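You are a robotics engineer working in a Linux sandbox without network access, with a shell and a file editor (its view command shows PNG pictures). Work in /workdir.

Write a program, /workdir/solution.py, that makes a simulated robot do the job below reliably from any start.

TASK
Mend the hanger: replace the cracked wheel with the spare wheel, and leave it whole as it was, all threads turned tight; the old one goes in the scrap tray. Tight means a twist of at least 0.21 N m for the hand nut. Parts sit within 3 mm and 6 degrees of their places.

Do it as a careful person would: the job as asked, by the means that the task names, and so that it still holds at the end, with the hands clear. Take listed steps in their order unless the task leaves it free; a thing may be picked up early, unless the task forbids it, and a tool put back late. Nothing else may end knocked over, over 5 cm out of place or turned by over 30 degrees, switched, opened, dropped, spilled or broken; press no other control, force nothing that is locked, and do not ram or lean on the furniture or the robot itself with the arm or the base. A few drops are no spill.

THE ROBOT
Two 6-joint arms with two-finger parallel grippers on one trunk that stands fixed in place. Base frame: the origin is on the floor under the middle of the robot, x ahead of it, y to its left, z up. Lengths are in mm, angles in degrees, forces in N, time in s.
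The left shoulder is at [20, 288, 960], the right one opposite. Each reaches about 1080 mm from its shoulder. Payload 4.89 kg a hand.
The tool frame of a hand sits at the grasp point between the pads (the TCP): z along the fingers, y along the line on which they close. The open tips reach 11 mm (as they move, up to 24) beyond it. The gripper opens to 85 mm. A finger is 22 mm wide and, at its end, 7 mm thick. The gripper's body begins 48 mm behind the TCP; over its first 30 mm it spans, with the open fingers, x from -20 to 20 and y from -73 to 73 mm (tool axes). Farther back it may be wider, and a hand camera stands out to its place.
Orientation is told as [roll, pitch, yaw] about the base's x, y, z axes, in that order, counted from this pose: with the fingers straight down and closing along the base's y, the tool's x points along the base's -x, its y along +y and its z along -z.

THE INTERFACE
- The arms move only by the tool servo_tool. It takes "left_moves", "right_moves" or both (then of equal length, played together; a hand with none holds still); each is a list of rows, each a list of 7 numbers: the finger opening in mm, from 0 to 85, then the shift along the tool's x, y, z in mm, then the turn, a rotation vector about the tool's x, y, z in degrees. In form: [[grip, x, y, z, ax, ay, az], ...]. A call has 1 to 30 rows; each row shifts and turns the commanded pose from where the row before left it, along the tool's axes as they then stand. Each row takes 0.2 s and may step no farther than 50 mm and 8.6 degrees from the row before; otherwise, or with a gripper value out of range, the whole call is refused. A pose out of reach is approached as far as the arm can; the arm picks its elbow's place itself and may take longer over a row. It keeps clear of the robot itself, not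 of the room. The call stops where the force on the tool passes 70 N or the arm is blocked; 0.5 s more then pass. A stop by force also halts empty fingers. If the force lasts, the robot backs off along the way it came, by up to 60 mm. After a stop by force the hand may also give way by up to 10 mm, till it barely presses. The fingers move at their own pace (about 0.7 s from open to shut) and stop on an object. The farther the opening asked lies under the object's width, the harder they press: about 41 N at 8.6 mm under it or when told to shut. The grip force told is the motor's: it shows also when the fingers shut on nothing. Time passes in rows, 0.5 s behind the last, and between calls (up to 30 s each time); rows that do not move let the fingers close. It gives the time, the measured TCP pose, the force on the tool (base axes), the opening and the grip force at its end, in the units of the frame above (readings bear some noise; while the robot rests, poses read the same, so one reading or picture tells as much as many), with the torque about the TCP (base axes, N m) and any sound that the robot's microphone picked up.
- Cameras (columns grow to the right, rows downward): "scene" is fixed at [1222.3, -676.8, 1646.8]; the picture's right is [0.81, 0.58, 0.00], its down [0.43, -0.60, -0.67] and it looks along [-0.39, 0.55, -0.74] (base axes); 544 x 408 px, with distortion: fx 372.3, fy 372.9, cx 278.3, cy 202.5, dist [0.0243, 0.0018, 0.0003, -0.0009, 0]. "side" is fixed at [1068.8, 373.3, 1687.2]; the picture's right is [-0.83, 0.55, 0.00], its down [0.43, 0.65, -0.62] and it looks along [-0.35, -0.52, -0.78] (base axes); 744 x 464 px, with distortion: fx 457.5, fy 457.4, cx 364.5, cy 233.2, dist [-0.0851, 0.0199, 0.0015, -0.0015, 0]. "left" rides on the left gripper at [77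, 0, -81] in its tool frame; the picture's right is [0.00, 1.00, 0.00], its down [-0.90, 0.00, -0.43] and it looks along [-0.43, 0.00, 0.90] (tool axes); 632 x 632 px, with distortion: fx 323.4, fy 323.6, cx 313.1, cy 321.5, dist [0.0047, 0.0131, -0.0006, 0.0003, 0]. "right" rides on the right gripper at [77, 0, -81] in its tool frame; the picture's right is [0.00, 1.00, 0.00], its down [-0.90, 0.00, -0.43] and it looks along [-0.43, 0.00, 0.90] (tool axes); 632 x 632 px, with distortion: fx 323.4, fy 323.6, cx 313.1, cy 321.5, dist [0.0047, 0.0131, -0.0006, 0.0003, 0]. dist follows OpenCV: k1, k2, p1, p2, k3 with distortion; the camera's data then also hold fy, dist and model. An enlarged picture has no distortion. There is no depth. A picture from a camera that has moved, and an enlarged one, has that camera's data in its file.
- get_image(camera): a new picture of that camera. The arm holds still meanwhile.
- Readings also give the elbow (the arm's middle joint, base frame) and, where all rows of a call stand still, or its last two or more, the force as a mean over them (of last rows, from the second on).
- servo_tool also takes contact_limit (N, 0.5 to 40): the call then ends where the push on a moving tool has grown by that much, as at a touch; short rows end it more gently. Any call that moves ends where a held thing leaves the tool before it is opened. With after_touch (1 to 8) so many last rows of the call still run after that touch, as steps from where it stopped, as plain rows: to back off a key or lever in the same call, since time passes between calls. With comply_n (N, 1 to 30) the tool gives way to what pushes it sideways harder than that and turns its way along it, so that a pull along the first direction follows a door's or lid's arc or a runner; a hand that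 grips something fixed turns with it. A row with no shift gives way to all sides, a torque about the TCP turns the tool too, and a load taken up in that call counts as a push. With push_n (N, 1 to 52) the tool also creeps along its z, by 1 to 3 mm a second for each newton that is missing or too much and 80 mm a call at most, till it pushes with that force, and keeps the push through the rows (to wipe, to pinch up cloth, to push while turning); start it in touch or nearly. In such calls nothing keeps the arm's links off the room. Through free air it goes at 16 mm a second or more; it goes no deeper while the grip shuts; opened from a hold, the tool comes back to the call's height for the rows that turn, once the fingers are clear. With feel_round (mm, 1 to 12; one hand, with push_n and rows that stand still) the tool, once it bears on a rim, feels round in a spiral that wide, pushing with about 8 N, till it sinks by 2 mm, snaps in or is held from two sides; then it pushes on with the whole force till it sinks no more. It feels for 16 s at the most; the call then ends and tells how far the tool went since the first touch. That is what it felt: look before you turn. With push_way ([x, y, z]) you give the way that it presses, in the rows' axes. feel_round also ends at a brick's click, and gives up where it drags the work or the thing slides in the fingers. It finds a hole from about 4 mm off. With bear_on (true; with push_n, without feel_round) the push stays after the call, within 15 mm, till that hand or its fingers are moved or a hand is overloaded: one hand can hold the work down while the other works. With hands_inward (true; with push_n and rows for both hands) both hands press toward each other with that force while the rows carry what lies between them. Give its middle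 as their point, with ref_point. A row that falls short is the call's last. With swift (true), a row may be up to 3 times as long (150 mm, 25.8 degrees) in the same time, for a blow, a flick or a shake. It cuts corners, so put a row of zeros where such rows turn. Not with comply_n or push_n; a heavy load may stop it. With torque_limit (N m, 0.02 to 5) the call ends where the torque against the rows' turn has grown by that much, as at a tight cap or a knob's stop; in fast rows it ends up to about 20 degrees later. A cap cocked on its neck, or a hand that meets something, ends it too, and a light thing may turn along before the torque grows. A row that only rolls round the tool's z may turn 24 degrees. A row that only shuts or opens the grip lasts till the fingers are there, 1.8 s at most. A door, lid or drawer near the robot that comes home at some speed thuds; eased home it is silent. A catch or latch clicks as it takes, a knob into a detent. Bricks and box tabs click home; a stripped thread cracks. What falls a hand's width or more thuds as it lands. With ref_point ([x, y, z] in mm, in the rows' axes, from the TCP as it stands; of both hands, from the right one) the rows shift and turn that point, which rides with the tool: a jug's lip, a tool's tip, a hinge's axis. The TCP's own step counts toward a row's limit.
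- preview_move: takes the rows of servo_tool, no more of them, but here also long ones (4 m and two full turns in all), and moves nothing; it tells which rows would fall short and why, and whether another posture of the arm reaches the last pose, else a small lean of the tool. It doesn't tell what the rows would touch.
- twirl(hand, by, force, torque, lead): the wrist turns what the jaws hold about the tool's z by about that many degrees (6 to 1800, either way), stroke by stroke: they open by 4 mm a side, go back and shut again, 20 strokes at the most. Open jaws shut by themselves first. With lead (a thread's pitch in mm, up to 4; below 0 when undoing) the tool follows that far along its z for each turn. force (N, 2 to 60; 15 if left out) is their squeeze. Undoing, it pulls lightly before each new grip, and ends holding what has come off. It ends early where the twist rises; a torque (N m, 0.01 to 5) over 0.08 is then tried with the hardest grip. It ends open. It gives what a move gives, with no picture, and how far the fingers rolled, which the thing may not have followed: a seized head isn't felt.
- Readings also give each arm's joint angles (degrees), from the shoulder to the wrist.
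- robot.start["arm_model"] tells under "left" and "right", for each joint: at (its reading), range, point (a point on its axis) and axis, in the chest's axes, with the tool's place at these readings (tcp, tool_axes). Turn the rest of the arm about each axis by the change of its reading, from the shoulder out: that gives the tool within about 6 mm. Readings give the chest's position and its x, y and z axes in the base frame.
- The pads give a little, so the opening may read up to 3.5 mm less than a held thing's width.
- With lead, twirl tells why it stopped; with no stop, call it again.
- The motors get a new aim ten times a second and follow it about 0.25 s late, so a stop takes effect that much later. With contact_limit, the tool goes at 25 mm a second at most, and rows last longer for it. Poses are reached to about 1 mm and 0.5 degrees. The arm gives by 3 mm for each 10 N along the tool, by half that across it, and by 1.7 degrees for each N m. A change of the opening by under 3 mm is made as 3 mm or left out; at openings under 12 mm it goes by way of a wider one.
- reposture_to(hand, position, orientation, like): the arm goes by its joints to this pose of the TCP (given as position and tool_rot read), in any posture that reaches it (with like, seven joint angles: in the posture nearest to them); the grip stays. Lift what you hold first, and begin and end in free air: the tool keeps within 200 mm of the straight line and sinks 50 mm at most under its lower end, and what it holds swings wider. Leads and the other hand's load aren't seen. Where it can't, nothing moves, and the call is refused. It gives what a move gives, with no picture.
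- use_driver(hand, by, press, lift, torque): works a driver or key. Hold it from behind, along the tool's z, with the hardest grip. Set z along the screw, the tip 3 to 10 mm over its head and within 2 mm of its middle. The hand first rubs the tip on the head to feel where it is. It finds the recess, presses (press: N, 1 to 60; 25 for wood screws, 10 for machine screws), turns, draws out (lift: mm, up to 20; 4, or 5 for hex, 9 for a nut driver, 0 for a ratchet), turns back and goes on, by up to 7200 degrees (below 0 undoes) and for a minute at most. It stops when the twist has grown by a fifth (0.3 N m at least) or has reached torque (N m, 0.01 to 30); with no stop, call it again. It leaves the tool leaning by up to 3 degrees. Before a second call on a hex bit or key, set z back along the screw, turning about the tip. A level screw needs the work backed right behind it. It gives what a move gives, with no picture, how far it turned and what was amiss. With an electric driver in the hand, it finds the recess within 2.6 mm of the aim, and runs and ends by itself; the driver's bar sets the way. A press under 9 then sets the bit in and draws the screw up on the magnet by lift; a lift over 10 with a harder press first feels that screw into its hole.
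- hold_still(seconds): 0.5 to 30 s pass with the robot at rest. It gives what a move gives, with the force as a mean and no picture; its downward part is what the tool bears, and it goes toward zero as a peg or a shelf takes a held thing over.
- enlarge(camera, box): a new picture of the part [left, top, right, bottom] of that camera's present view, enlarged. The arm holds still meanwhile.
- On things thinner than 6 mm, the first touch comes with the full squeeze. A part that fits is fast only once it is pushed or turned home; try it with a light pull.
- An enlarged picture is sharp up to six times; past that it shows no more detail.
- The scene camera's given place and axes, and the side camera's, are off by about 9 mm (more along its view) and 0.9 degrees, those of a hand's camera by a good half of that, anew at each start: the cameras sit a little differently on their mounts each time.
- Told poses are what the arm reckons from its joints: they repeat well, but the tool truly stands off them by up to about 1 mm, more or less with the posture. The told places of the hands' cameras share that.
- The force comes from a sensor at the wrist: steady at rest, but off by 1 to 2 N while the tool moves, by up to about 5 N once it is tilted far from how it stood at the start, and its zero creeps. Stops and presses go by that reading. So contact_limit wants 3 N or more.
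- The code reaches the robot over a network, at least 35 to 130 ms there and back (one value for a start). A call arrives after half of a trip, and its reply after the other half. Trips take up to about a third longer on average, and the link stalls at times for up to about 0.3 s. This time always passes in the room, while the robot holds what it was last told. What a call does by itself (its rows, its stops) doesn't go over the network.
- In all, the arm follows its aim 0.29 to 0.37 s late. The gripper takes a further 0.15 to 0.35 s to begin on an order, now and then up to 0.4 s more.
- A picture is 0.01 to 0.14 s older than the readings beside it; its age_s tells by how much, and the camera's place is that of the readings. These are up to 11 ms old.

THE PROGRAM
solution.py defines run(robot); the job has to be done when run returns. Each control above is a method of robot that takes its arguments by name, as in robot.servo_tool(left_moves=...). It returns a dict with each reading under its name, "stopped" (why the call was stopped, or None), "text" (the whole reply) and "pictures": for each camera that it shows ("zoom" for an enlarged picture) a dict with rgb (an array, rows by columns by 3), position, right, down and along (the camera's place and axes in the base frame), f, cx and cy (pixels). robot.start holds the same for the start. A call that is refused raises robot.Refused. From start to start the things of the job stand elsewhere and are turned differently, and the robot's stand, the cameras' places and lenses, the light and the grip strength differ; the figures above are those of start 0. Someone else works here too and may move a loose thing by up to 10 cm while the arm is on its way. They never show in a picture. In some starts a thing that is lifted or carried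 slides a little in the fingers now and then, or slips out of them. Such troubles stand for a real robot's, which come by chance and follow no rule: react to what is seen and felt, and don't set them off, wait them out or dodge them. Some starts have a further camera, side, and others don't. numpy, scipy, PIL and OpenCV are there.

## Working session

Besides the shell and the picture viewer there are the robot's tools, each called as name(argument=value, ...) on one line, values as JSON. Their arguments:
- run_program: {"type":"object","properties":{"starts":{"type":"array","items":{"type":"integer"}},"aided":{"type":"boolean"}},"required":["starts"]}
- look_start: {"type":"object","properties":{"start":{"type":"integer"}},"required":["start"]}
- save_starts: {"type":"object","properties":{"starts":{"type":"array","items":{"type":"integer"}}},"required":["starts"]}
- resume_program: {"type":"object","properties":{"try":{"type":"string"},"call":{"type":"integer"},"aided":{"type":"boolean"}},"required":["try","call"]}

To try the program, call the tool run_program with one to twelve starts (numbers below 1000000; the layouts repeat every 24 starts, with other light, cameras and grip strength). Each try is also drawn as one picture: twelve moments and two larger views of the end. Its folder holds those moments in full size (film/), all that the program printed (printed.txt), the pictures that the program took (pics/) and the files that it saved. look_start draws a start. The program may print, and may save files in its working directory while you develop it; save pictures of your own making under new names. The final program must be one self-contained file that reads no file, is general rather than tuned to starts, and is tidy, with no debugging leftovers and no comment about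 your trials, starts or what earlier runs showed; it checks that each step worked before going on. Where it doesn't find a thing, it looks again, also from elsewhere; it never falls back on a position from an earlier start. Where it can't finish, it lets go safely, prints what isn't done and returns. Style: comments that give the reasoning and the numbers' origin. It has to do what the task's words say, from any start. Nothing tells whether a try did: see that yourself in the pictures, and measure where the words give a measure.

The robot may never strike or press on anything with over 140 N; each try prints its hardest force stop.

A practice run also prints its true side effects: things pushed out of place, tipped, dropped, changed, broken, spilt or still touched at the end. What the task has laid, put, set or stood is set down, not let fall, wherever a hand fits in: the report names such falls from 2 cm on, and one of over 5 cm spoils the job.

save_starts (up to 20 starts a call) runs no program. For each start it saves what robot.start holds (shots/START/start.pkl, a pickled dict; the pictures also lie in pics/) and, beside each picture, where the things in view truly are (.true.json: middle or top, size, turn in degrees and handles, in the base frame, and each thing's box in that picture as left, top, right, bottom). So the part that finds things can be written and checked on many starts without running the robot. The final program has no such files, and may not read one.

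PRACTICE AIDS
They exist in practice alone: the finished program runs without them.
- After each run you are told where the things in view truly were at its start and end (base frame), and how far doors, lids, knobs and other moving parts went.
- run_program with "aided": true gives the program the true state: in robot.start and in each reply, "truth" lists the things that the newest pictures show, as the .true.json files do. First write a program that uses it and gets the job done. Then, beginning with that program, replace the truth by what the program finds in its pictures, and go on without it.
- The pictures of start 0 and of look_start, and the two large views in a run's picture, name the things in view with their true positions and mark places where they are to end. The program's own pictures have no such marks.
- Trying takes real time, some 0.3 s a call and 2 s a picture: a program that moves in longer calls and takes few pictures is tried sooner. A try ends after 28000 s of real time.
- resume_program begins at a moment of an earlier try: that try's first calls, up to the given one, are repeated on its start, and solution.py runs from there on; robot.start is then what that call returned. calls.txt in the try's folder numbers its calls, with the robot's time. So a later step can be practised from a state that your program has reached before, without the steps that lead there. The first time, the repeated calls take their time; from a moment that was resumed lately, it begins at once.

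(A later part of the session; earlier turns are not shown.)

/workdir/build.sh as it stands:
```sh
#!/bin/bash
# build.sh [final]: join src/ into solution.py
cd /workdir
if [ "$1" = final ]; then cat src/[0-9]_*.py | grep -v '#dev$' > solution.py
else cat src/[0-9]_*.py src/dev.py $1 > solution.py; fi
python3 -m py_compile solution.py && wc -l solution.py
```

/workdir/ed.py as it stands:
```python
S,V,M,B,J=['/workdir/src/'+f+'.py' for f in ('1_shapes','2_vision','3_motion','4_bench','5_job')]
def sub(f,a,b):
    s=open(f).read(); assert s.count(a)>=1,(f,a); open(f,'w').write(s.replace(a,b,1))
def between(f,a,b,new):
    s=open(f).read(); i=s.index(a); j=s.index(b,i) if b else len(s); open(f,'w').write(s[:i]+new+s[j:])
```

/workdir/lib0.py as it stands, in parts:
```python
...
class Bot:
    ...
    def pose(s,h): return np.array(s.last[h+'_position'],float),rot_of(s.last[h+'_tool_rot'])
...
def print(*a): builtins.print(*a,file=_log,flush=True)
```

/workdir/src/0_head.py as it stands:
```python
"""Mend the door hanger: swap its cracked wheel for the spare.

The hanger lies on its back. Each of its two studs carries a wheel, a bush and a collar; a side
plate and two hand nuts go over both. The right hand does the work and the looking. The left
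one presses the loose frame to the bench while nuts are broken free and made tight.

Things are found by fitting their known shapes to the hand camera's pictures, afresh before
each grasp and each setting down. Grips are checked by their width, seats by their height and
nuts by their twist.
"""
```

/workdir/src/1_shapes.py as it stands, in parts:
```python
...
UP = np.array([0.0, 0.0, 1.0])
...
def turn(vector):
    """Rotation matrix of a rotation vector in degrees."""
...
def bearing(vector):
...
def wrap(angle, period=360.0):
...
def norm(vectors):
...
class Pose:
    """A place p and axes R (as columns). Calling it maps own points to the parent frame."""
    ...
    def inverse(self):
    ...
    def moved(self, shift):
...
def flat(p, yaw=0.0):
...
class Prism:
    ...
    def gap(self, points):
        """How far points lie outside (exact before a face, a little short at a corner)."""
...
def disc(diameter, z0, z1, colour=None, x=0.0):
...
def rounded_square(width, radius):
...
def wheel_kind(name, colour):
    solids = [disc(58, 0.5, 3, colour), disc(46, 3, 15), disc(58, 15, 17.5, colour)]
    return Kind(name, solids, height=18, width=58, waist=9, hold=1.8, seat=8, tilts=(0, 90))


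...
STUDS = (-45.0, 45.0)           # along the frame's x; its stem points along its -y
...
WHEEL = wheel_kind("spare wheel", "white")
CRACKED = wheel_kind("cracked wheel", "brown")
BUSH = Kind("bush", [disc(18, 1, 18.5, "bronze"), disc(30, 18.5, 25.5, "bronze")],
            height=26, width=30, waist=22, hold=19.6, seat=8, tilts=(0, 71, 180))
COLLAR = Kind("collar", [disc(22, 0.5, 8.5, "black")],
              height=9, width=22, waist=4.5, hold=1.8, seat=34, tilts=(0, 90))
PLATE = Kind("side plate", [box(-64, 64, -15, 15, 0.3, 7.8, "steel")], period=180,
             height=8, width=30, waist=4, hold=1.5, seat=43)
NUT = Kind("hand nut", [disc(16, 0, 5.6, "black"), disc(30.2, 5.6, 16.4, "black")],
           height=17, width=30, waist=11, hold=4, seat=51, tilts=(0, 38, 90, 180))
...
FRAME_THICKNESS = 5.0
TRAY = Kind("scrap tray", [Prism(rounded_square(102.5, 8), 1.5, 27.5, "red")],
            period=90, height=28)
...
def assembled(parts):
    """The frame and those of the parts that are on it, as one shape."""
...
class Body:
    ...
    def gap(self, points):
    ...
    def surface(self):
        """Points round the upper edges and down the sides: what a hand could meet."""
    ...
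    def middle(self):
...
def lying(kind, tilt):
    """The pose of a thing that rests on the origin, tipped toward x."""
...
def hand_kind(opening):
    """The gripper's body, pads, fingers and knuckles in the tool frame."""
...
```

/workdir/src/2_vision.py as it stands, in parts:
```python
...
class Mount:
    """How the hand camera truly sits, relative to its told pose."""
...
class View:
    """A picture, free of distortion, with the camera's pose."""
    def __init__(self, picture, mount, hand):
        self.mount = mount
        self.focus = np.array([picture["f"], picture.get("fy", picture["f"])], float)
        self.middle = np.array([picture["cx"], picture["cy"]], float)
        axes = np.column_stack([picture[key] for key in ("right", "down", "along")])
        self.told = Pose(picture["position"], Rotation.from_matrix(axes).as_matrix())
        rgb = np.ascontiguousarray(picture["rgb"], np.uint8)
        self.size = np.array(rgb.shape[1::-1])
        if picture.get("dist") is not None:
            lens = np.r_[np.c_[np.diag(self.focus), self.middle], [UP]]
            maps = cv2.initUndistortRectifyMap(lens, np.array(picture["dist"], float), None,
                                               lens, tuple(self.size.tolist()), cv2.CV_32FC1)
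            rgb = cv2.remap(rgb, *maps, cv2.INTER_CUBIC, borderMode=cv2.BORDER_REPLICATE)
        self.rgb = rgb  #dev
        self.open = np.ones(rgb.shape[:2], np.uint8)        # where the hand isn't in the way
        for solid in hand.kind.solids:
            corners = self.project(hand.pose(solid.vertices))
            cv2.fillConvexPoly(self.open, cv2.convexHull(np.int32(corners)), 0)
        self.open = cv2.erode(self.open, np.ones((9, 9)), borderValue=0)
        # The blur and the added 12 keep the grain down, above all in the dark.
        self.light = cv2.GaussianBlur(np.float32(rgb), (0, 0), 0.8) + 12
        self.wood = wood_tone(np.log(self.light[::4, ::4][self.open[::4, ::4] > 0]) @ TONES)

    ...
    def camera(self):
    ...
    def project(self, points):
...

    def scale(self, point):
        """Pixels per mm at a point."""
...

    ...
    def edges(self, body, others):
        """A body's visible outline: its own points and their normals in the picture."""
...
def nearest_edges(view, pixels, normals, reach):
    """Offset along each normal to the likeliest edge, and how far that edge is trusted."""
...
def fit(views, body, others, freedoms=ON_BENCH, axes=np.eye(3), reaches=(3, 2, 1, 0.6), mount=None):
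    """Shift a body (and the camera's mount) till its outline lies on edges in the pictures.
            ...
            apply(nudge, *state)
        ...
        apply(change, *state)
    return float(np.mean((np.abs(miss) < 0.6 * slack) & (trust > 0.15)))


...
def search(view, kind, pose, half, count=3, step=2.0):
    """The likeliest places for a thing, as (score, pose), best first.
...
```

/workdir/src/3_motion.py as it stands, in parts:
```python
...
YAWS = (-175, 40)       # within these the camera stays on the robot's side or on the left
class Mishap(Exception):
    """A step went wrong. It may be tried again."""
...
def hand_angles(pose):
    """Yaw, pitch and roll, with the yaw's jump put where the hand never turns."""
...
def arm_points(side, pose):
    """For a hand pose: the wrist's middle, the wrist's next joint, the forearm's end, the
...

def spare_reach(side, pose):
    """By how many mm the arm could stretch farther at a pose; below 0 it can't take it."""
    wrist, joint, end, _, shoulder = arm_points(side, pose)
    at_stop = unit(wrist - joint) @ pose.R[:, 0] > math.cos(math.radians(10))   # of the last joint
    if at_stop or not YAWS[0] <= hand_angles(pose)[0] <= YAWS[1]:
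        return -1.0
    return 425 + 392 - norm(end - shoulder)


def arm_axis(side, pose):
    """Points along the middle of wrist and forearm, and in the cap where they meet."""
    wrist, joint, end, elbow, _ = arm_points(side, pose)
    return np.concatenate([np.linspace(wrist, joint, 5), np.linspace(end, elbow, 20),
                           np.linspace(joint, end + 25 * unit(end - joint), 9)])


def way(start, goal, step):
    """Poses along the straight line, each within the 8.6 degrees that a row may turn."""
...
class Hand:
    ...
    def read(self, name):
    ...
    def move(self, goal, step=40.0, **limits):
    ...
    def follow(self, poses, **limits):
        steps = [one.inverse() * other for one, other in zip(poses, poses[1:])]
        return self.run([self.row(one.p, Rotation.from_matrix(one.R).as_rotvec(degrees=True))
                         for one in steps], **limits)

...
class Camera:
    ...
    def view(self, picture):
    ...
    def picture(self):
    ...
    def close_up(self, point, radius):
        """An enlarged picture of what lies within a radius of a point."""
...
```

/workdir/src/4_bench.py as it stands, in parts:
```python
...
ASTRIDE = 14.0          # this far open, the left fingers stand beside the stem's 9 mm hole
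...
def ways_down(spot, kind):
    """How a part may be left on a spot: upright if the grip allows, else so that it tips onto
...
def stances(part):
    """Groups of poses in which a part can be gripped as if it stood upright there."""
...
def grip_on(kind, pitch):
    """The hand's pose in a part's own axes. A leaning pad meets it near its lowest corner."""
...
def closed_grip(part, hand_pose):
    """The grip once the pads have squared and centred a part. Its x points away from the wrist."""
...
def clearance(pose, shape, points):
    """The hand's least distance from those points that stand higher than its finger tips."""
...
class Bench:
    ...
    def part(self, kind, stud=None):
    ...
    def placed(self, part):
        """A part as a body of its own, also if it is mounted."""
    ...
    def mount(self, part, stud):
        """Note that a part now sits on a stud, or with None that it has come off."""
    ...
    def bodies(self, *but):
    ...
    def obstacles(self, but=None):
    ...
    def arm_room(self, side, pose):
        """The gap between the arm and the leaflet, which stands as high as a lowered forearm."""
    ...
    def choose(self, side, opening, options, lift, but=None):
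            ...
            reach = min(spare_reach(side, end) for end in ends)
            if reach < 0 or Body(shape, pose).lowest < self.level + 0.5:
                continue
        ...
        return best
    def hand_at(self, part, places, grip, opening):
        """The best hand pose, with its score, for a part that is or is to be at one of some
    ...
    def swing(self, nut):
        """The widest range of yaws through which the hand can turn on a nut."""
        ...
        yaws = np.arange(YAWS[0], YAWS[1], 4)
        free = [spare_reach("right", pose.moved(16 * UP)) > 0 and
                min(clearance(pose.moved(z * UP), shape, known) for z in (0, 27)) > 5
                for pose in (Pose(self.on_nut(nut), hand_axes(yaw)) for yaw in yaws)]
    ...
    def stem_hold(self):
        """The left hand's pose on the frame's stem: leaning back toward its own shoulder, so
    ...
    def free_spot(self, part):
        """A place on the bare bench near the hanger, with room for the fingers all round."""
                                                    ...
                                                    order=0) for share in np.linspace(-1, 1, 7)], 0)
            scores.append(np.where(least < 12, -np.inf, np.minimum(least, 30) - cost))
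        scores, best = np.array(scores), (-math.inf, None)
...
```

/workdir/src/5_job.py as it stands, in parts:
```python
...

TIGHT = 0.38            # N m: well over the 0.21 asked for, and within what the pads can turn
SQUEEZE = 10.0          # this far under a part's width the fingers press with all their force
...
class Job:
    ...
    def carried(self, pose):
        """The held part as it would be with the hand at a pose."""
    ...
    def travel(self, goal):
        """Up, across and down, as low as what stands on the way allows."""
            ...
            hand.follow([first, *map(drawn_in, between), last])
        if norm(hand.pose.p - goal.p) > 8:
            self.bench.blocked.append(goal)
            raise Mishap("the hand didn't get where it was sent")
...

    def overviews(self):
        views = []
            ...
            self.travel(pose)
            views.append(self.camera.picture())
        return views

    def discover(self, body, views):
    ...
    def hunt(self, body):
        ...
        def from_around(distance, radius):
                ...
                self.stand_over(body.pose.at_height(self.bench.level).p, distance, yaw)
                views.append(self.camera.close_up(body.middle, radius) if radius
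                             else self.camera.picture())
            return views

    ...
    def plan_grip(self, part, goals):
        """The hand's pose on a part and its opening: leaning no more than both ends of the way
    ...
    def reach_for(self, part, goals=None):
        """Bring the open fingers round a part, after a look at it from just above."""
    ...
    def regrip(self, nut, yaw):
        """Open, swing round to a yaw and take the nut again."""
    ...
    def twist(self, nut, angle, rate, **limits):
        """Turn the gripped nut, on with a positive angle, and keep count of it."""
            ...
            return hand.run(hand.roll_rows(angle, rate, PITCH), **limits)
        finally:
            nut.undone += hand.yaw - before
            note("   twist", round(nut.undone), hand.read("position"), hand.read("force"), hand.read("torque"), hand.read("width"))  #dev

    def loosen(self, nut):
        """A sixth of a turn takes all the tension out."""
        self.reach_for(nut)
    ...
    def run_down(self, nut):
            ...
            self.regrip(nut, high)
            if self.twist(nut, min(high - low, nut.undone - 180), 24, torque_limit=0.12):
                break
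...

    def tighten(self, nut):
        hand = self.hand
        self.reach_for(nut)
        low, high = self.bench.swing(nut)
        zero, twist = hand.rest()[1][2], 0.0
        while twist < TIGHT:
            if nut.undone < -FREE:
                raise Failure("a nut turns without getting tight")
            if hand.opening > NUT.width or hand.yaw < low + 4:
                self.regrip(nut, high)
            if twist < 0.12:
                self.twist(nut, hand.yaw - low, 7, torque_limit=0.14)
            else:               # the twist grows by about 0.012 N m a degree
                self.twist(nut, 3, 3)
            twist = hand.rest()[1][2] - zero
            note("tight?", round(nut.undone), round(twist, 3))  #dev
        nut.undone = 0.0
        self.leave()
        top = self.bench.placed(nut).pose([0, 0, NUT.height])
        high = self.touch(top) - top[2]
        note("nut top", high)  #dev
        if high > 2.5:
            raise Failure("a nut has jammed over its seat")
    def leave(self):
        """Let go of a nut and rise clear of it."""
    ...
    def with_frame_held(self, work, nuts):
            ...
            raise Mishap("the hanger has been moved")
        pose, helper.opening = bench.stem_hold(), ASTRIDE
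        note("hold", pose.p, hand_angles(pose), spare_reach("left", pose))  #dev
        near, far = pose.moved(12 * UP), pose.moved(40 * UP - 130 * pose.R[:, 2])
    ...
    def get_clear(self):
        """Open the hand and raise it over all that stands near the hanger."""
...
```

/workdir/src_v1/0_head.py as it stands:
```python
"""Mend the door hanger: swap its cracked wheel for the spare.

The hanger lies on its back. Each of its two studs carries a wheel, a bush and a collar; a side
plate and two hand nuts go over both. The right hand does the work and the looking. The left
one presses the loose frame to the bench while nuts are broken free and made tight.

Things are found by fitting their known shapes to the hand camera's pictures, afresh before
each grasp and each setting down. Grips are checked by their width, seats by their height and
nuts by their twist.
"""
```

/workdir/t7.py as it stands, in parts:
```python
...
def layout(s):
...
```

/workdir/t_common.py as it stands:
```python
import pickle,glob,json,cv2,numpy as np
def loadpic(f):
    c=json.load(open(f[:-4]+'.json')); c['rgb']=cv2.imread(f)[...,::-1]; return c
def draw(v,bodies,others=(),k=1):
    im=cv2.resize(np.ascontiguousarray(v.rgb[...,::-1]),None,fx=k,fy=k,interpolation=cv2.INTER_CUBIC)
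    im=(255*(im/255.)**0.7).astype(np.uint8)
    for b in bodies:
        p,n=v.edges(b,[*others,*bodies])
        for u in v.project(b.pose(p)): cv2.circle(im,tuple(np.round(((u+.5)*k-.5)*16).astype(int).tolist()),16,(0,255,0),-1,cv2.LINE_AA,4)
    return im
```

View /tmp/m.png

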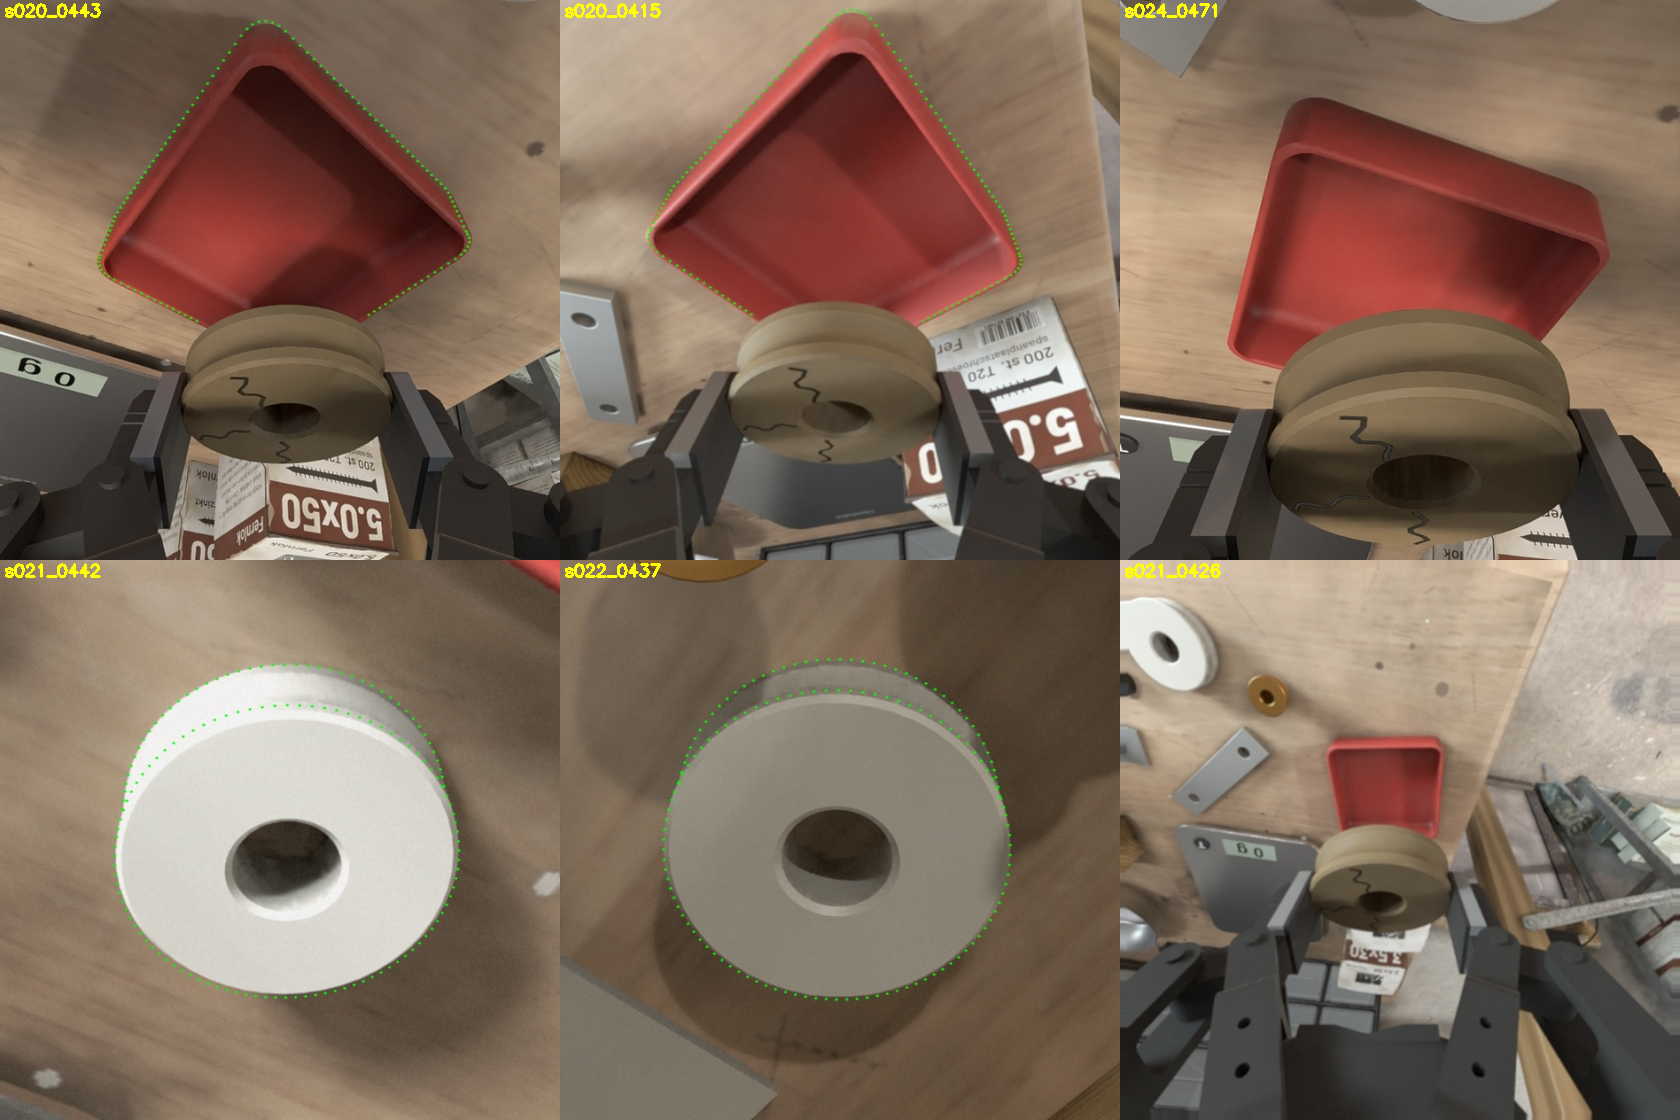

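```bash
cd /workdir; cat t12.py; ls -la runs/010_*/data.pkl; python3 - <<'EOF'
import pickle,glob,os
exec(''.join(open('/workdir/src/'+f).read() for f in sorted(os.listdir('/workdir/src')) if f[0].isdigit()))
f=sorted(glob.glob('/workdir/runs/010_*/data.pkl'))[0]
d=pickle.load(open(f,'rb'))
for x in d[0]: print(x[0],x[1]['rgb'].shape,round(x[1]['f']),x[1]['position'],type(x[2]),x[3])
EOF
```

```text
exec(open('src/0_head.py').read()+open('src/1_shapes.py').read()+open('src/2_vision.py').read())
from t_common import *
parts=[Body(k,None,x) for x in STUDS for k in (BUSH,COLLAR,NUT)]+[Body(PLATE,None,0),Body(CRACKED,None,-45),Body(WHEEL,None,45)]
H=assembled(parts)
def only(idx): return Kind('x',[Prism(s.corners,s.z0,s.z1,s.colour if i in idx else None) for i,s in enumerate(H.solids)])
print([(i,s.z0,s.z1) for i,s in enumerate(H.solids)])
for f in sorted(glob.glob('runs/010*/data.pkl')):
    d,touch=pickle.load(open(f,'rb'))
    m=Mount(); A=[View(x[1],m,Body(hand_kind(x[3]),Pose(*x[2]))) for x in d]
    tr={t['name']:t for x in d for t in x[4] if 'centre' in t}
    h=Body(H,flat([*tr['side plate']['centre'][:2],860],tr['side plate']['yaw'])); seen=[]
    for v in A[4::2]:
        s,h.pose=search(v,H,h.pose,24,1)[0]
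        q=fit([v],h,[],(0,1,2,5),reaches=(4,3,2,1,.6)); seen.append(h.pose)
    zt=touch[0][2]-23.8-51
    M=np.concatenate([np.c_[np.eye(3)[:,:2],-v.told.R] for v in A[4::2]])
    sol=np.linalg.lstsq(M,np.concatenate([p.p-zt*UP for p in seen]),rcond=None)[0]
    h.pose=Pose([*sol[:2],zt],h.pose.R); m.error=Pose(sol[2:])
    q=fit(A[4::2],h,[],reaches=(5,4,3,2,1,.6,.6),mount=m); q2=fit(A[4::2]+A[:3],h,[],mount=m)
    print(f[14:16],round(q,2),h.pose.p.round(1),round(h.pose.yaw,1),tr['side plate']['centre'],tr['side plate']['yaw'])
    for n,idx in (('frame',(0,1)),('studs',(2,3,4,5)),('nuts',(9,10,14,15)),('plate',(16,)),('crack',(17,19)),('wlow',(20,)),('wtop',(22,))):
        b=Body(only(idx),h.pose); q=fit(A[4::2],b,[],(0,1,2),reaches=(2,1,.6,.6)); print('   ',n,round(q,2),*h.pose.inverse()(b.pose.p).round(1),end=';')
    print()
-rw-r--r-- 1 agent agent 13212568 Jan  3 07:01 runs/010_start25/data.pkl
-rw-r--r-- 1 agent agent 13211168 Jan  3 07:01 runs/010_start27/data.pkl
-rw-r--r-- 1 agent agent 13211420 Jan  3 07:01 runs/010_start30/data.pkl
-rw-r--r-- 1 agent agent 13211411 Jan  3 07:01 runs/010_start35/data.pkl
-rw-r--r-- 1 agent agent 13212203 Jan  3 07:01 runs/010_start36/data.pkl
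-rw-r--r-- 1 agent agent 13213109 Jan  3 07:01 runs/010_start45/data.pkl
S (632, 632, 3) 323 [ 540.7 -249.8 1281.2] <class 'tuple'> 85.2
S (632, 632, 3) 323 [ 559.4  -79.6 1280. ] <class 'tuple'> 85.2
S (632, 632, 3) 323 [ 539.7   89.9 1269.9] <class 'tuple'> 85.2
C (632, 632, 3) 323 [ 691.8  -46.2 1151.7] <class 'tuple'> 85.2
Z (632, 632, 3) 926 [ 691.6  -46.  1151.9] <class 'tuple'> 85.2
C (632, 632, 3) 323 [ 826.3  -17.2 1090.9] <class 'tuple'> 85.2
Z (632, 632, 3) 685 [ 826.3  -17.1 1090.9] <class 'tuple'> 85.2
C (632, 632, 3) 323 [ 749.     3.1 1082. ] <class 'tuple'> 85.2
Z (632, 632, 3) 691 [ 749.1    3.2 1082.1] <class 'tuple'> 85.2
C (632, 632, 3) 323 [ 721.8  -64.1 1056.8] <class 'tuple'> 0.0
Z (632, 632, 3) 584 [ 721.7  -64.1 1056.8] <class 'tuple'> 0.0
```

```bash
cd /workdir; cat > t15.py <<'EOF'
exec(open('src/0_head.py').read()+open('src/1_shapes.py').read()+open('src/2_vision.py').read())
from t_common import *
parts=[Body(k,None,x) for x in STUDS for k in (BUSH,COLLAR,NUT)]+[Body(PLATE,None,0),Body(CRACKED,None,-45),Body(WHEEL,None,45)]
H=assembled(parts)
rows={}
def collect(name,views,b,others):
    for v in views:
        p,n=v.edges(b,others)
        if len(p)<10: continue
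        sc=np.array([v.scale(x) for x in b.pose(p)]); px=v.project(b.pose(p))
        o,w=nearest_edges(v,px,n,max(2,1.5*sc.mean()))
        rad=p*[1,1,0]; 
        if name=='tray': k=np.abs(rad).argmax(1); rad=np.eye(3)[k]*np.sign(rad)
        rad=rad/norm(rad)[:,None]
        dr=((v.project(b.pose(p+rad))-px)*n).sum(1); dz=((v.project(b.pose(p+UP))-px)*n).sum(1)
        for i in range(len(p)):
            if w[i]>0.5: rows.setdefault((name,round(p[i,2],1)),[]).append((dr[i]/sc[i],dz[i]/sc[i],o[i]/sc[i]))
for f in sorted(glob.glob('runs/010*/data.pkl')):
    d,touch=pickle.load(open(f,'rb'))
    m=Mount(); A=[View(x[1],m,Body(hand_kind(x[3]),Pose(*x[2]))) for x in d]
    tr={t['name']:t for x in d for t in x[4] if 'centre' in t}
    h=Body(H,flat([*tr['side plate']['centre'][:2],860],tr['side plate']['yaw'])); seen=[]
    for v in A[4::2]:
        s,h.pose=search(v,H,h.pose,24,1)[0]
        q=fit([v],h,[],(0,1,2,5),reaches=(4,3,2,1,.6)); seen.append(h.pose)
    zt=touch[0][2]-23.8-51
    M=np.concatenate([np.c_[np.eye(3)[:,:2],-v.told.R] for v in A[4::2]])
    sol=np.linalg.lstsq(M,np.concatenate([p.p-zt*UP for p in seen]),rcond=None)[0]
    h.pose=Pose([*sol[:2],zt],h.pose.R); m.error=Pose(sol[2:])
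    q=fit(A[4::2],h,[],reaches=(5,4,3,2,1,.6,.6),mount=m); q2=fit(A[4::2]+A[:3],h,[],mount=m)
    V=A[3:]
    t=Body(TRAY,flat([*tr['scrap tray']['centre'][:2],zt],tr['scrap tray']['yaw'])); qt=fit(A,t,[h]); collect('tray',A,t,[h])
    w=Body(WHEEL,flat([*tr['spare wheel']['centre'][:2],zt])); qw=fit(V,w,[h]); collect('wheel',V,w,[h])
    rest=Body(assembled(parts[:-1]),h.pose); w2=Body(WHEEL,h.pose*Pose([45,0,8])); q2=fit(A[4::2],w2,[rest]); collect('mounted',A[4::2],w2,[rest])
    print(f[14:16],round(zt,1),round(qt,2),round(qw,2),round(q2,2))
for k,r in sorted(rows.items()):
    r=np.array(r)
    if len(r)<60: continue
    r*=np.sign(r[:,:1])
    w=np.ones(len(r))
    for _ in range(10):
        s=np.linalg.lstsq(r[:,:2]*w[:,None],r[:,2]*w,rcond=None)[0]; e=r[:,2]-r[:,:2]@s; w=1/np.sqrt(1+(e/.3)**2)
    sl=r[:,1]/r[:,0]
    print(k,len(r),'dr,dz',s.round(2),'mad',np.median(abs(e)).round(2),[(a,np.median(r[(sl>a)&(sl<a+.3),2]).round(2),int(((sl>a)&(sl<a+.3)).sum())) for a in np.arange(-1.5,1.5,.3).round(1).tolist() if ((sl>a)&(sl<a+.3)).sum()>15])
EOF
python3 t15.py | sed 's/np.float64//g'
```

```text
25 860.1 0.83 0.73 0.77
27 860.6 0.92 0.68 0.78
30 859.9 0.79 0.76 0.72
35 861.5 0.91 0.66 0.77
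36 860.4 0.94 0.82 0.77
45 860.1 0.85 0.92 0.58
('mounted', (0.5)) 595 dr,dz [0.03 0.28] mad 0.22 [(-0.6, (0.01), 179), (-0.3, (-0.02), 416)]
('mounted', (15.0)) 558 dr,dz [0.17 1.47] mad 0.12 [(-0.6, (-0.35), 223), (-0.3, (-0.08), 335)]
('mounted', (17.5)) 482 dr,dz [ 0.06 -0.93] mad 0.19 [(0.0, (-0.08), 283), (0.3, (-0.32), 185)]
('tray', (1.5)) 1796 dr,dz [0.39 0.74] mad 0.25 [(-1.5, (-0.16), 19), (-1.2, (0.1), 65), (-0.9, (-0.12), 489), (-0.6, (-0.02), 775), (-0.3, (0.52), 448)]
('tray', (27.5)) 1708 dr,dz [ 1.02 -1.22] mad 0.28 [(0.0, (0.87), 367), (0.3, (0.44), 317), (0.6, (-0.05), 552), (0.9, (-0.1), 397), (1.2, (-0.2), 57)]
('wheel', (0.5)) 996 dr,dz [-0.02  0.14] mad 0.32 [(-1.2, (-0.82), 63), (-0.9, (-0.12), 143), (-0.6, (-0.08), 384), (-0.3, (-0.04), 406)]
('wheel', (3.0)) 106 dr,dz [-0.09 -0.01] mad 0.34 [(0.0, (-0.09), 103)]
('wheel', (15.0)) 878 dr,dz [0.15 1.39] mad 0.26 [(-1.2, (-0.47), 47), (-0.9, (-0.8), 135), (-0.6, (-0.56), 335), (-0.3, (-0.0), 346)]
('wheel', (17.5)) 870 dr,dz [-0.13 -0.88] mad 0.28 [(0.0, (-0.24), 284), (0.3, (-0.67), 280), (0.6, (-0.64), 211), (0.9, (-0.52), 63), (1.2, (-1.37), 32)]
```

```bash
cd /workdir; for s in 66 70; do ./lg 015_start$s 200 | awk '/fit the bush/{f=1} f' | head -18 | cut -c1-170; grep -A1 "can't get at" runs/015_start$s/log.txt | sed -n 2p | tr -d "',"; done;  echo; ./lg 015_start52 200 | awk '/fit the side plate/{f=1} f' | head -14;  grep -A1 "can't get at" runs/015_start52/log.txt | sed -n 2p | tr -d "',"
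```

```text
467.1 ===== fit the bush
467.1 plan bush -1.3 [-40.0 0.0 0.0] 44
470.4 confirm bush 1.0 1.0 [789.1 -198.9 860.1] -49.7 moved [-0.1 -0.2 0.0] (TRUE bronze bush [790.0 -199.0 873.0] 0)
476.9 gripped bush 20.0 0.1 [-1.1 0.5 0.7]
476.9 MISHAP the fingers missed the bush
481.6 plan bush -1.2 [-39.7 0.0 0.0] 44
484.1 confirm bush 0.0 0.0 [788.2 -199.4 860.1] -49.7 moved [-0.9 -0.5 0.0] (TRUE bronze bush [834.0 -144.0 872.0] 69)
496.6 locate bush 0.84 (array([ 833.7 -144.4  871.1]) 68 (TRUE bronze bush [834.0 -144.0 872.0] 69))
515.6 locate bush 0.72 (array([ 833.8 -144.5  871.9]) 69 (TRUE bronze bush [834.0 -144.0 872.0] 69))
515.6 MISHAP the hand cant get at the bush
525.9 spot bush 24.3 [788.8 -199.2 860.1] 0.0 13
525.9 MISHAP the hand cant get at the bush
530.2 spot bush 24.3 [788.8 -199.2 860.1] 0.0 13
530.2 MISHAP the hand cant get at the bush
534.8 spot bush 24.3 [788.8 -199.2 860.1] 0.0 13
534.8 MISHAP the hand cant get at the bush
539.5 spot bush 24.3 [788.8 -199.2 860.1] 0.0 13
539.5 MISHAP the hand cant get at the bush
515.6 [(hanger frame [689.0 -120.0 892.0] 0) (spare wheel [724.0 -77.0 877.0] 0) (bronze bush [834.0 -144.0 872.0] 69) (black collar [778.0 -29.0 864.0] 0) (wheel [721.0 -167.0 877.0] 0) (bronze bush [721.0 -167.0 881.0] 0) (black collar [721.0 -167.0 899.0] 0) (side plate [654.0 -31.0 864.0] 0) (hand nut [648.0 -185.0 868.0] 0) (hand nut [678.0 98.0 868.0] 0) (cracked wheel [773.0 71.0 873.0] 0)]
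564.5 ===== fit the bush
564.5 plan bush -2.0 [-50.0 -8.0 -0.0] 44
577.9 confirm bush 0.89 0.89 [649.2 95.5 860.4] -49.5 moved [0.6 -0.3 0.0] (TRUE bronze bush [649.0 95.0 873.0] 0)
587.6 gripped bush 20.1 0.0 [0.4 0.6 -0.5]
587.6 MISHAP the fingers missed the bush
592.3 plan bush -2.0 [-49.5 -8.0 0.0] 44
594.9 confirm bush 0.0 0.0 [649.2 95.5 860.4] -49.5 moved [0.0 0.0 0.0] (TRUE bronze bush [722.0 108.0 872.0] 69)
604.5 locate bush 0.61 (array([721.7 109.1 872.6]) 68 (TRUE bronze bush [722.0 108.0 872.0] 69))
624.5 locate bush 0.7 (array([721.6 109.1 872.8]) 68 (TRUE bronze bush [722.0 108.0 872.0] 69))
624.5 MISHAP the hand cant get at the bush
634.4 spot bush 24.1 [658.9 19.6 860.4] 0.0 2
634.4 plan bush -15.3 [10.2 -40.0 0.0] 44
641.6 confirm bush 1.0 1.0 [732.6 111.2 868.0] -162.8 moved [-0.9 -0.0 0.0] (TRUE bronze bush [722.0 108.0 872.0] 69)
651.5 gripped bush 29.6 33.0 [1.3 0.7 1.0]
655.0    raised [1.4 0.9 0.1]
659.3 in hand bush 1.0 [-0.2 -0.0 0.8] 0.9 0.26 [658.3 19.7 949.7] (TRUE bronze bush [659.0 19.0 949.0] 1)
668.1 lowered bush [0.2 -0.7 0.4] [0.7 -0.7 1.5]
671.9 plan bush -2.0 [-50.0 -8.0 0.0] 44
624.5 [(hanger frame [689.0 -112.0 892.0] 0) (spare wheel [725.0 -69.0 877.0] 0) (bronze bush [722.0 108.0 872.0] 69) (black collar [666.0 -39.0 864.0] 0) (wheel [721.0 -158.0 877.0] 0) (bronze bush [721.0 -158.0 881.0] 0) (black collar [721.0 -158.0 899.0] 0) (side plate [741.0 27.0 864.0] 0) (hand nut [626.0 -172.0 868.0] 0) (hand nut [614.0 -53.0 868.0] 0) (cracked wheel [722.0 202.0 873.0] 0) (scrap tray [722.0 202.0 874.0] 0) (screw box [857.0 229.0 903.0] 0)]

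611.7 ===== fit the side plate
611.7 plan side plate -4.4 [-105.0 -0.0 0.0] 44
614.3 confirm side plate 0.99 0.99 [887.8 -213.9 861.2] 74.8 moved [0.2 0.5 0.0] (TRUE side plate [887.0 -215.0 864.0] 0)
625.1 gripped side plate 30.0 39.7 [-1.5 -1.1 1.1]
628.5    raised [-0.6 0.1 -1.7]
630.1    stop right [827.4 -143.9 964.3] [-0.8 -0.7 1.1] [0.11 -0.14 -0.01] row 5 (right hand): the held thing left the tool; the commanded pose is now the measured one
630.1 MISHAP row 5 (right hand): the held thing left the tool; the commanded pose is now the measured one
644.8 locate side plate 0.98 (array([ 863.5 -168.1  863.6]) 1 (TRUE side plate [863.0 -169.0 864.0] 0))
661.2 locate side plate 0.86 (array([ 863.5 -167.9  864.2]) 0 (TRUE side plate [863.0 -169.0 864.0] 0))
661.2 MISHAP the hand cant get at the side plate
667.7 MISHAP the hand cant get at the side plate
671.4 MISHAP the hand cant get at the side plate
675.1 MISHAP the hand cant get at the side plate
678.8 MISHAP the hand cant get at the side plate
661.2 [(hanger frame [777.0 -131.0 892.0] 0) (spare wheel [804.0 -82.0 877.0] 0) (bronze bush [804.0 -82.0 881.0] 0) (black collar [805.0 -82.0 899.0] 0) (wheel [815.0 -172.0 877.0] 0) (bronze bush [815.0 -172.0 881.0] 0) (black collar [815.0 -172.0 899.0] 0) (side plate [863.0 -169.0 864.0] 0) (hand nut [752.0 -206.0 868.0] 0) (hand nut [803.0 -248.0 868.0] 0) (cracked wheel [808.0 170.0 873.0] 180)]
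```

```bash
cd /workdir; cp -r src src_v2; cat > e1.py <<'EOF'
from ed import *
sub(S,'[disc(58, 0.5, 3, colour), disc(46, 3, 15), disc(58, 15, 17.5, colour)]','[disc(57.8, 0.8, 2.4, colour), disc(46, 2.4, 16.1), disc(57.8, 16.1, 16.7, colour)]')
sub(S,'rounded_square(102.5, 8), 1.5, 27.5','rounded_square(104, 8), 2.7, 26.5')
# views
sub(V,'''        self.open = np.ones(rgb.shape[:2], np.uint8)        # where the hand isn't in the way
        for solid in hand.kind.solids:
            corners = self.project(hand.pose(solid.vertices))
            cv2.fillConvexPoly(self.open, cv2.convexHull(np.int32(corners)), 0)
''','''        self.open = np.ones(rgb.shape[:2], np.uint8)        # where the hand isn't in the way
        self.blank(hand)
''')
sub(V,'''    def scale(self, point):''','''    def blank(self, body):
        """Disregard the part of the picture that a body fills."""
        for solid in body.kind.solids:
            corners = self.project(body.pose(solid.vertices))
            cv2.fillConvexPoly(self.open, cv2.convexHull(np.int32(corners)), 0)

    def scale(self, point):''')
sub(V,"(np.abs(miss) < 0.6 * slack) & (trust > 0.15)","(np.abs(miss) < np.maximum(0.6 * slack, 0.5)) & (trust > 0.15)")
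# reach
between(M,'def spare_reach','def arm_axis','''def spare_reach(side, pose):
    """By how many mm the arm could stretch farther at a pose."""
    *_, end, _, shoulder = arm_points(side, pose)
    return 425 + 392 - norm(end - shoulder)


def can_turn_to(side, pose):
    """Whether the last joint keeps 7 degrees off its stop at 175, and the yaw in its range."""
    wrist, joint, *_ = arm_points(side, pose)
    angle = wrap(bearing((wrist - joint) @ pose.R * [-1, 1, 0]) - 90) + 90
    return angle < 168 and YAWS[0] <= hand_angles(pose)[0] <= YAWS[1]


''')
sub(B,"if reach < 0 or Body(shape, pose).lowest < self.level + 0.5:","too_low = Body(shape, pose).lowest < self.level + 0.5\n            if reach < 0 or too_low or not can_turn_to(side, pose):")
sub(B,'''        free = [spare_reach("right", pose.moved(16 * UP)) > 0 and
''','''        free = [can_turn_to("right", pose) and spare_reach("right", pose.moved(16 * UP)) > 0 and
''')
sub(M,'''        steps = [one.inverse() * other for one, other in zip(poses, poses[1:])]
''','''        """Go through poses, one in each row unless they are too far apart for that."""
        poses = poses[:1] + [pose for pair in zip(poses, poses[1:]) for pose in way(*pair, 48)[1:]]
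        steps = [one.inverse() * other for one, other in zip(poses, poses[1:])]
''')
sub(J,'''        if norm(hand.pose.p - goal.p) > 8:
''','''        if norm(hand.pose.p - goal.p) > 4:
            note("   off", hand.pose.p - goal.p, hand_angles(hand.pose) - hand_angles(goal), hand.read("joint angles"))  #dev
            hand.move(goal)
        if norm(hand.pose.p - goal.p) > 8:
''')
sub(J,'''            views.append(self.camera.picture())
        return views
''','''            views.append(self.past_load(self.camera.picture()))
        return views
''')
sub(J,'''    def overviews(self):''','''    def past_load(self, view):
        if self.held:
            view.blank(self.carried(self.hand.pose))
        return view

    def overviews(self):''')
sub(J,'''                views.append(self.camera.close_up(body.middle, radius) if radius
                             else self.camera.picture())
''','''                view = self.camera.close_up(body.middle, radius) if radius else self.camera.picture()
                views.append(self.past_load(view))
''')
between(J,'    def tighten(self, nut):','        nut.undone = 0.0\n        self.leave()','''    def tighten(self, nut):
        """In strokes till the nut bears, then in small steps till its twist is enough.

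        A stop by torque turns back a little and so loosens it again: the steps have no limit.
        """
        hand = self.hand
        self.reach_for(nut)
        low, high = self.bench.swing(nut)
        zero, twists = hand.rest()[1][2], [0.0]
        # Weak pads slip over the knurl; then a smaller margin has to do.
        while max(twists) < np.interp(len(twists), [20, 50], [1.7 * TIGHT, 1.2 * TIGHT]):
            if len(twists) > 70:
                raise Mishap("a nut turns without getting tight")
            if hand.opening > NUT.width or hand.yaw < low + 4:
                self.regrip(nut, high)
            if max(twists[-5:]) >= BEARING:
                stopped = self.twist(nut, 4, 2)     # worth 0.08 N m at the most
            else:
                stopped = self.twist(nut, hand.yaw - low, 7, torque_limit=BEARING)
            twists.append(BEARING if stopped else hand.read("torque")[2] - zero)
        note("tight", round(nut.undone), np.round(twists, 2).tolist())  #dev
''')
sub(J,'TIGHT = 0.38            # N m: well over the 0.21 asked for, and within what the pads can turn','''TIGHT = 0.21            # N m, as the task asks
BEARING = 0.13          # N m: a nut that runs free takes 0.09 at the most''')
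sub(J,"torque_limit=0.12)","torque_limit=BEARING)")
sub(J,'''        pose, helper.opening = bench.stem_hold(), ASTRIDE
''','''        aside, pose, helper.opening = self.hand.pose, bench.stem_hold(), ASTRIDE
''')
sub(J,'''        finally:
            bench.helper = np.empty((0, 3))
''','''        finally:
            with suppress(Mishap):      # the left arm needs the room that it had when it came
                self.get_clear()
                self.travel(aside)
            bench.helper = np.empty((0, 3))
''')
sub(B,"np.where(least < 12, -np.inf, np.minimum(least, 30) - cost)","np.interp(least, [3, 12, 30], [-30, 12, 30], left=-np.inf) - cost")
EOF
python3 e1.py; ./build.sh
cat > t16.py <<'EOF'
# Monte Carlo: can a displaced / dropped part be got at?
import sys
exec(open('t7.py').read().split("if __name__")[0])
note=lambda *a:None
rng=np.random.default_rng(int(sys.argv[1]))
for s in map(int,sys.argv[2:]):
    b=layout(s); j=Job.__new__(Job); j.bench=b
    ps=(b.part(NUT,-45),b.part(NUT,45),b.part(PLATE),b.part(COLLAR,-45),b.part(BUSH,-45)); home={}
    for p in ps:
        sp=b.free_spot(p); home[p]=b.placed(p).pose; b.mount(p,None); p.pose=sp
    for p in ps[1:]:
      for rep in range(3):
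        old=p.pose
        while True:
            if rng.random()<.5: c=old.p+turn([0,0,rng.uniform(0,360)])[:,0]*rng.uniform(40,100); yaw=old.yaw+rng.uniform(-20,20)
            else: u=rng.random(); c=old.p*u+home[p].p*(1-u)+rng.normal(0,10,3); yaw=old.yaw+(1-u)*wrap(home[p].yaw-old.yaw,180)
            if not p.kind.period: yaw=rng.uniform(0,360)
            tilt=71 if p.kind is BUSH else 0
            p.pose=flat([*c[:2],860],yaw)*lying(p.kind,tilt)
            pts=np.r_[p.surface(),p.vertices,p.surface()+3*UP]
            if min(o.gap(pts).min() for o in b.bodies(p))>0 and norm(b.leaflet[:,None]-pts[::9]).min()>5: break
        t0=time.time()
        try:
            pose,o=j.plan_grip(p,ways_down(b.free_spot(p),p.kind)); r='ok'
        except Mishap as m: r=str(m)
        if r!='ok' or time.time()-t0>12: print(s,p.kind.name,p.middle.round(),round(yaw%360),'rel',b.hanger.pose.inverse()(p.middle).round(),r,'%.0fs'%(time.time()-t0),flush=True)
        p.pose=old
EOF
(timeout 550 python3 t16.py 1 18 0 2 4 6 8 10 > /tmp/a.txt 2>&1 & timeout 550 python3 t16.py 2 1 3 5 7 9 11 13 > /tmp/b.txt 2>&1; wait); cat /tmp/a.txt /tmp/b.txt
```

```text
1738 solution.py
18 bush [673.  47. 872.] 83 rel [-165.  -59.   12.] the hand can't get at the bush 1s
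0 hand nut [792. -66. 868.] 279 rel [-36. -39.   8.] the hand can't get at the hand nut 1s
0 bush [763.  66. 872.] 46 rel [-167.  -69.   12.] the hand can't get at the bush 0s
0 bush [797. -28. 872.] 88 rel [-74. -35.  12.] the hand can't get at the bush 0s
4 side plate [ 858. -184.  864.] 60 rel [63. 37.  4.] the hand can't get at the side plate 0s
4 side plate [ 863. -178.  864.] 60 rel [57. 42.  4.] the hand can't get at the side plate 0s
4 collar [854. -78. 864.] 189 rel [-42.  49.   4.] the hand can't get at the collar 1s
4 bush [901. -29. 872.] 248 rel [-84. 103.  12.] the hand can't get at the bush 0s
4 bush [ 845. -113.  872.] 30 rel [-9. 35. 12.] the hand can't get at the bush 0s
6 side plate [ 851. -392.  864.] 152 rel [161.  12.   4.] the hand can't get at the side plate 0s
6 bush [ 751. -131.  872.] 254 rel [-101.  -85.   12.] the hand can't get at the bush 0s
8 bush [801. 101. 872.] 120 rel [-170.  118.   12.] the hand can't get at the bush 1s
8 bush [737. -15. 872.] 354 rel [-79.  22.  12.] the hand can't get at the bush 1s
10 bush [ 921. -304.  872.] 201 rel [106. 122.  12.] the hand can't get at the bush 0s
10 bush [ 901. -292.  872.] 236 rel [101.  99.  12.] the hand can't get at the bush 1s
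1 bush [869.  10. 872.] 231 rel [-97.  62.  12.] the hand can't get at the bush 1s
5 bush [701. -76. 872.] 4 rel [-93.   8.  12.] the hand can't get at the bush 1s
9 side plate [671. -90. 864.] 115 rel [ 30. -46.   4.] the hand can't get at the side plate 0s
9 side plate [ 742. -199.  864.] 103 rel [150.   5.   4.] the hand can't get at the side plate 0s
9 bush [670.  36. 872.] 241 rel [-95. -25.  12.] the hand can't get at the bush 0s
11 side plate [831. -12. 864.] 65 rel [-86. -29.   4.] the hand can't get at the side plate 0s
```

```bash
cd /workdir; cat > t17.py <<'EOF'
import sys
exec(open('t7.py').read().split("if __name__")[0])
note=lambda *a:None
for s,x,y,yaws in [(18,834,-144,range(0,360,30)),(18,673,47,[83]),(0,763,66,[46]),(4,901,-29,[248]),(6,751,-131,[254]),(8,801,101,[120]),(10,921,-304,[201]),(1,869,10,[231]),(9,670,36,[241])]:
    b=layout(s); j=Job.__new__(Job); j.bench=b
    ps=(b.part(NUT,-45),b.part(NUT,45),b.part(PLATE),b.part(COLLAR,-45),b.part(BUSH,-45)); home={}
    for p in ps:
        sp=b.free_spot(p); b.mount(p,None); p.pose=sp
    for yaw in yaws:
        p.pose=flat([x,y,860],yaw)*lying(BUSH,71); goals=ways_down(b.free_spot(p),BUSH); out=[]
        for pitch in range(-48,49,16):
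            for places in stances(p):
                sc,pose=b.hand_at(p,places,grip_on(BUSH,pitch),35)
                if pose: out.append('%d/%d:%.0f,%.0f'%(*hand_angles(pose)[:2].round(),sc,b.hand_at(p,goals,closed_grip(p,pose),36)[0]))
        print(s,yaw,'gap',min((round(o.gap(p.vertices).min()),o.kind.name) for o in b.bodies(p)),*out,flush=True)
EOF
python3 t17.py; python3 mont.py /tmp/m.png 3 420 runs/015_start66/*_0515.jpg
```

```text
18 0 gap (57, 'hand nut')
18 30 gap (56, 'hand nut') 30/-32:-14,-35 -150/32:-10,-32 -150/48:-14,-33
18 60 gap (56, 'hand nut')
18 90 gap (56, 'hand nut') -90/-32:-13,-6
18 120 gap (59, 'hand nut') -60/-48:-17,-3 -60/-32:-9,-6
18 150 gap (55, 'hand nut')
18 180 gap (51, 'hand nut') 0/-16:-10,-9
18 210 gap (53, 'hand nut') 30/-32:-7,-6 30/-16:-16,-9 -150/16:-16,-15 -150/32:-8,-5 -150/48:-14,-3
18 240 gap (54, 'hand nut')
18 270 gap (52, 'hand nut') -90/-32:-10,-35
18 300 gap (53, 'hand nut') -60/-32:-12,-35
18 330 gap (57, 'hand nut')
18 83 gap (5, 'spare wheel')
0 46 gap (0, 'side plate')
4 248 gap (56, 'collar')
6 254 gap (2, 'hand nut')
8 120 gap (14, 'spare wheel')
10 201 gap (36, 'hand nut')
1 231 gap (25, 'hanger')
9 241 gap (6, 'hanger')
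```

```bash
cd /workdir; cat > t18.py <<'EOF'
exec(open('t7.py').read().split("if __name__")[0])
note=lambda *a:None
b=layout(18); p=b.part(BUSH,-45); b.mount(p,None)
for yaw in (0,30,60):
  p.pose=flat([834,-144,860],yaw)*lying(BUSH,71)
  for pitch in (0,-16,-32):
    pose=stances(p)[0][0][1]*grip_on(BUSH,pitch); shape=hand_kind(35)
    print(yaw,pitch,pose.p.round(),hand_angles(pose).round(),spare_reach('right',pose),can_turn_to('right',pose),Body(shape,pose).lowest,b.arm_room('right',pose),clearance(pose,shape,b.obstacles(p)))
print(b.leaflet.min(0),b.leaflet.max(0))
EOF
python3 t18.py
```

```text
0 0 [ 843. -144.  890.] [0. 0. 0.] 77.94472630492703 True 866.9148573684429 -43.54927552522818 36.16485736844288
0 -16 [ 840. -144.  892.] [  0. -16.   0.] 145.7550900717306 True 866.893551301209 -10.634553271657552 6.633021170434063
0 -32 [ 837. -144.  892.] [  0. -32.   0.] 204.47344167933284 True 866.831283821329 10.41840475458715 -15.160377282411673
30 0 [ 841. -140.  890.] [30.  0.  0.] 77.59805129195979 True 866.9148573684429 -43.015842239688965 36.16485736844288
30 -16 [ 839. -141.  892.] [ 30. -16.   0.] 148.52989471090336 True 866.893551301209 -13.546164043120932 6.260027375699451
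30 -32 [ 836. -143.  892.] [ 30. -32.   0.] 211.7094856417882 True 866.831283821329 8.865002403449651 -3.4941406298733
60 0 [ 838. -137.  890.] [60.  0.  0.] 79.44181728555964 False 866.9148573684429 -43.450140311754836 28.10806763476694
60 -16 [ 837. -139.  892.] [ 60. -16.   0.] 134.36200365713307 False 866.893551301209 -23.070629738466547 23.787787685692194
60 -32 [ 835. -142.  892.] [ 60. -32.   0.] 184.67784681317846 False 866.831283821329 -30.28479347724981 -25.71545207425845
[ 603.58499169 -691.2926608   860.        ] [ 768.75093431 -262.81492797 1127.3       ]
```

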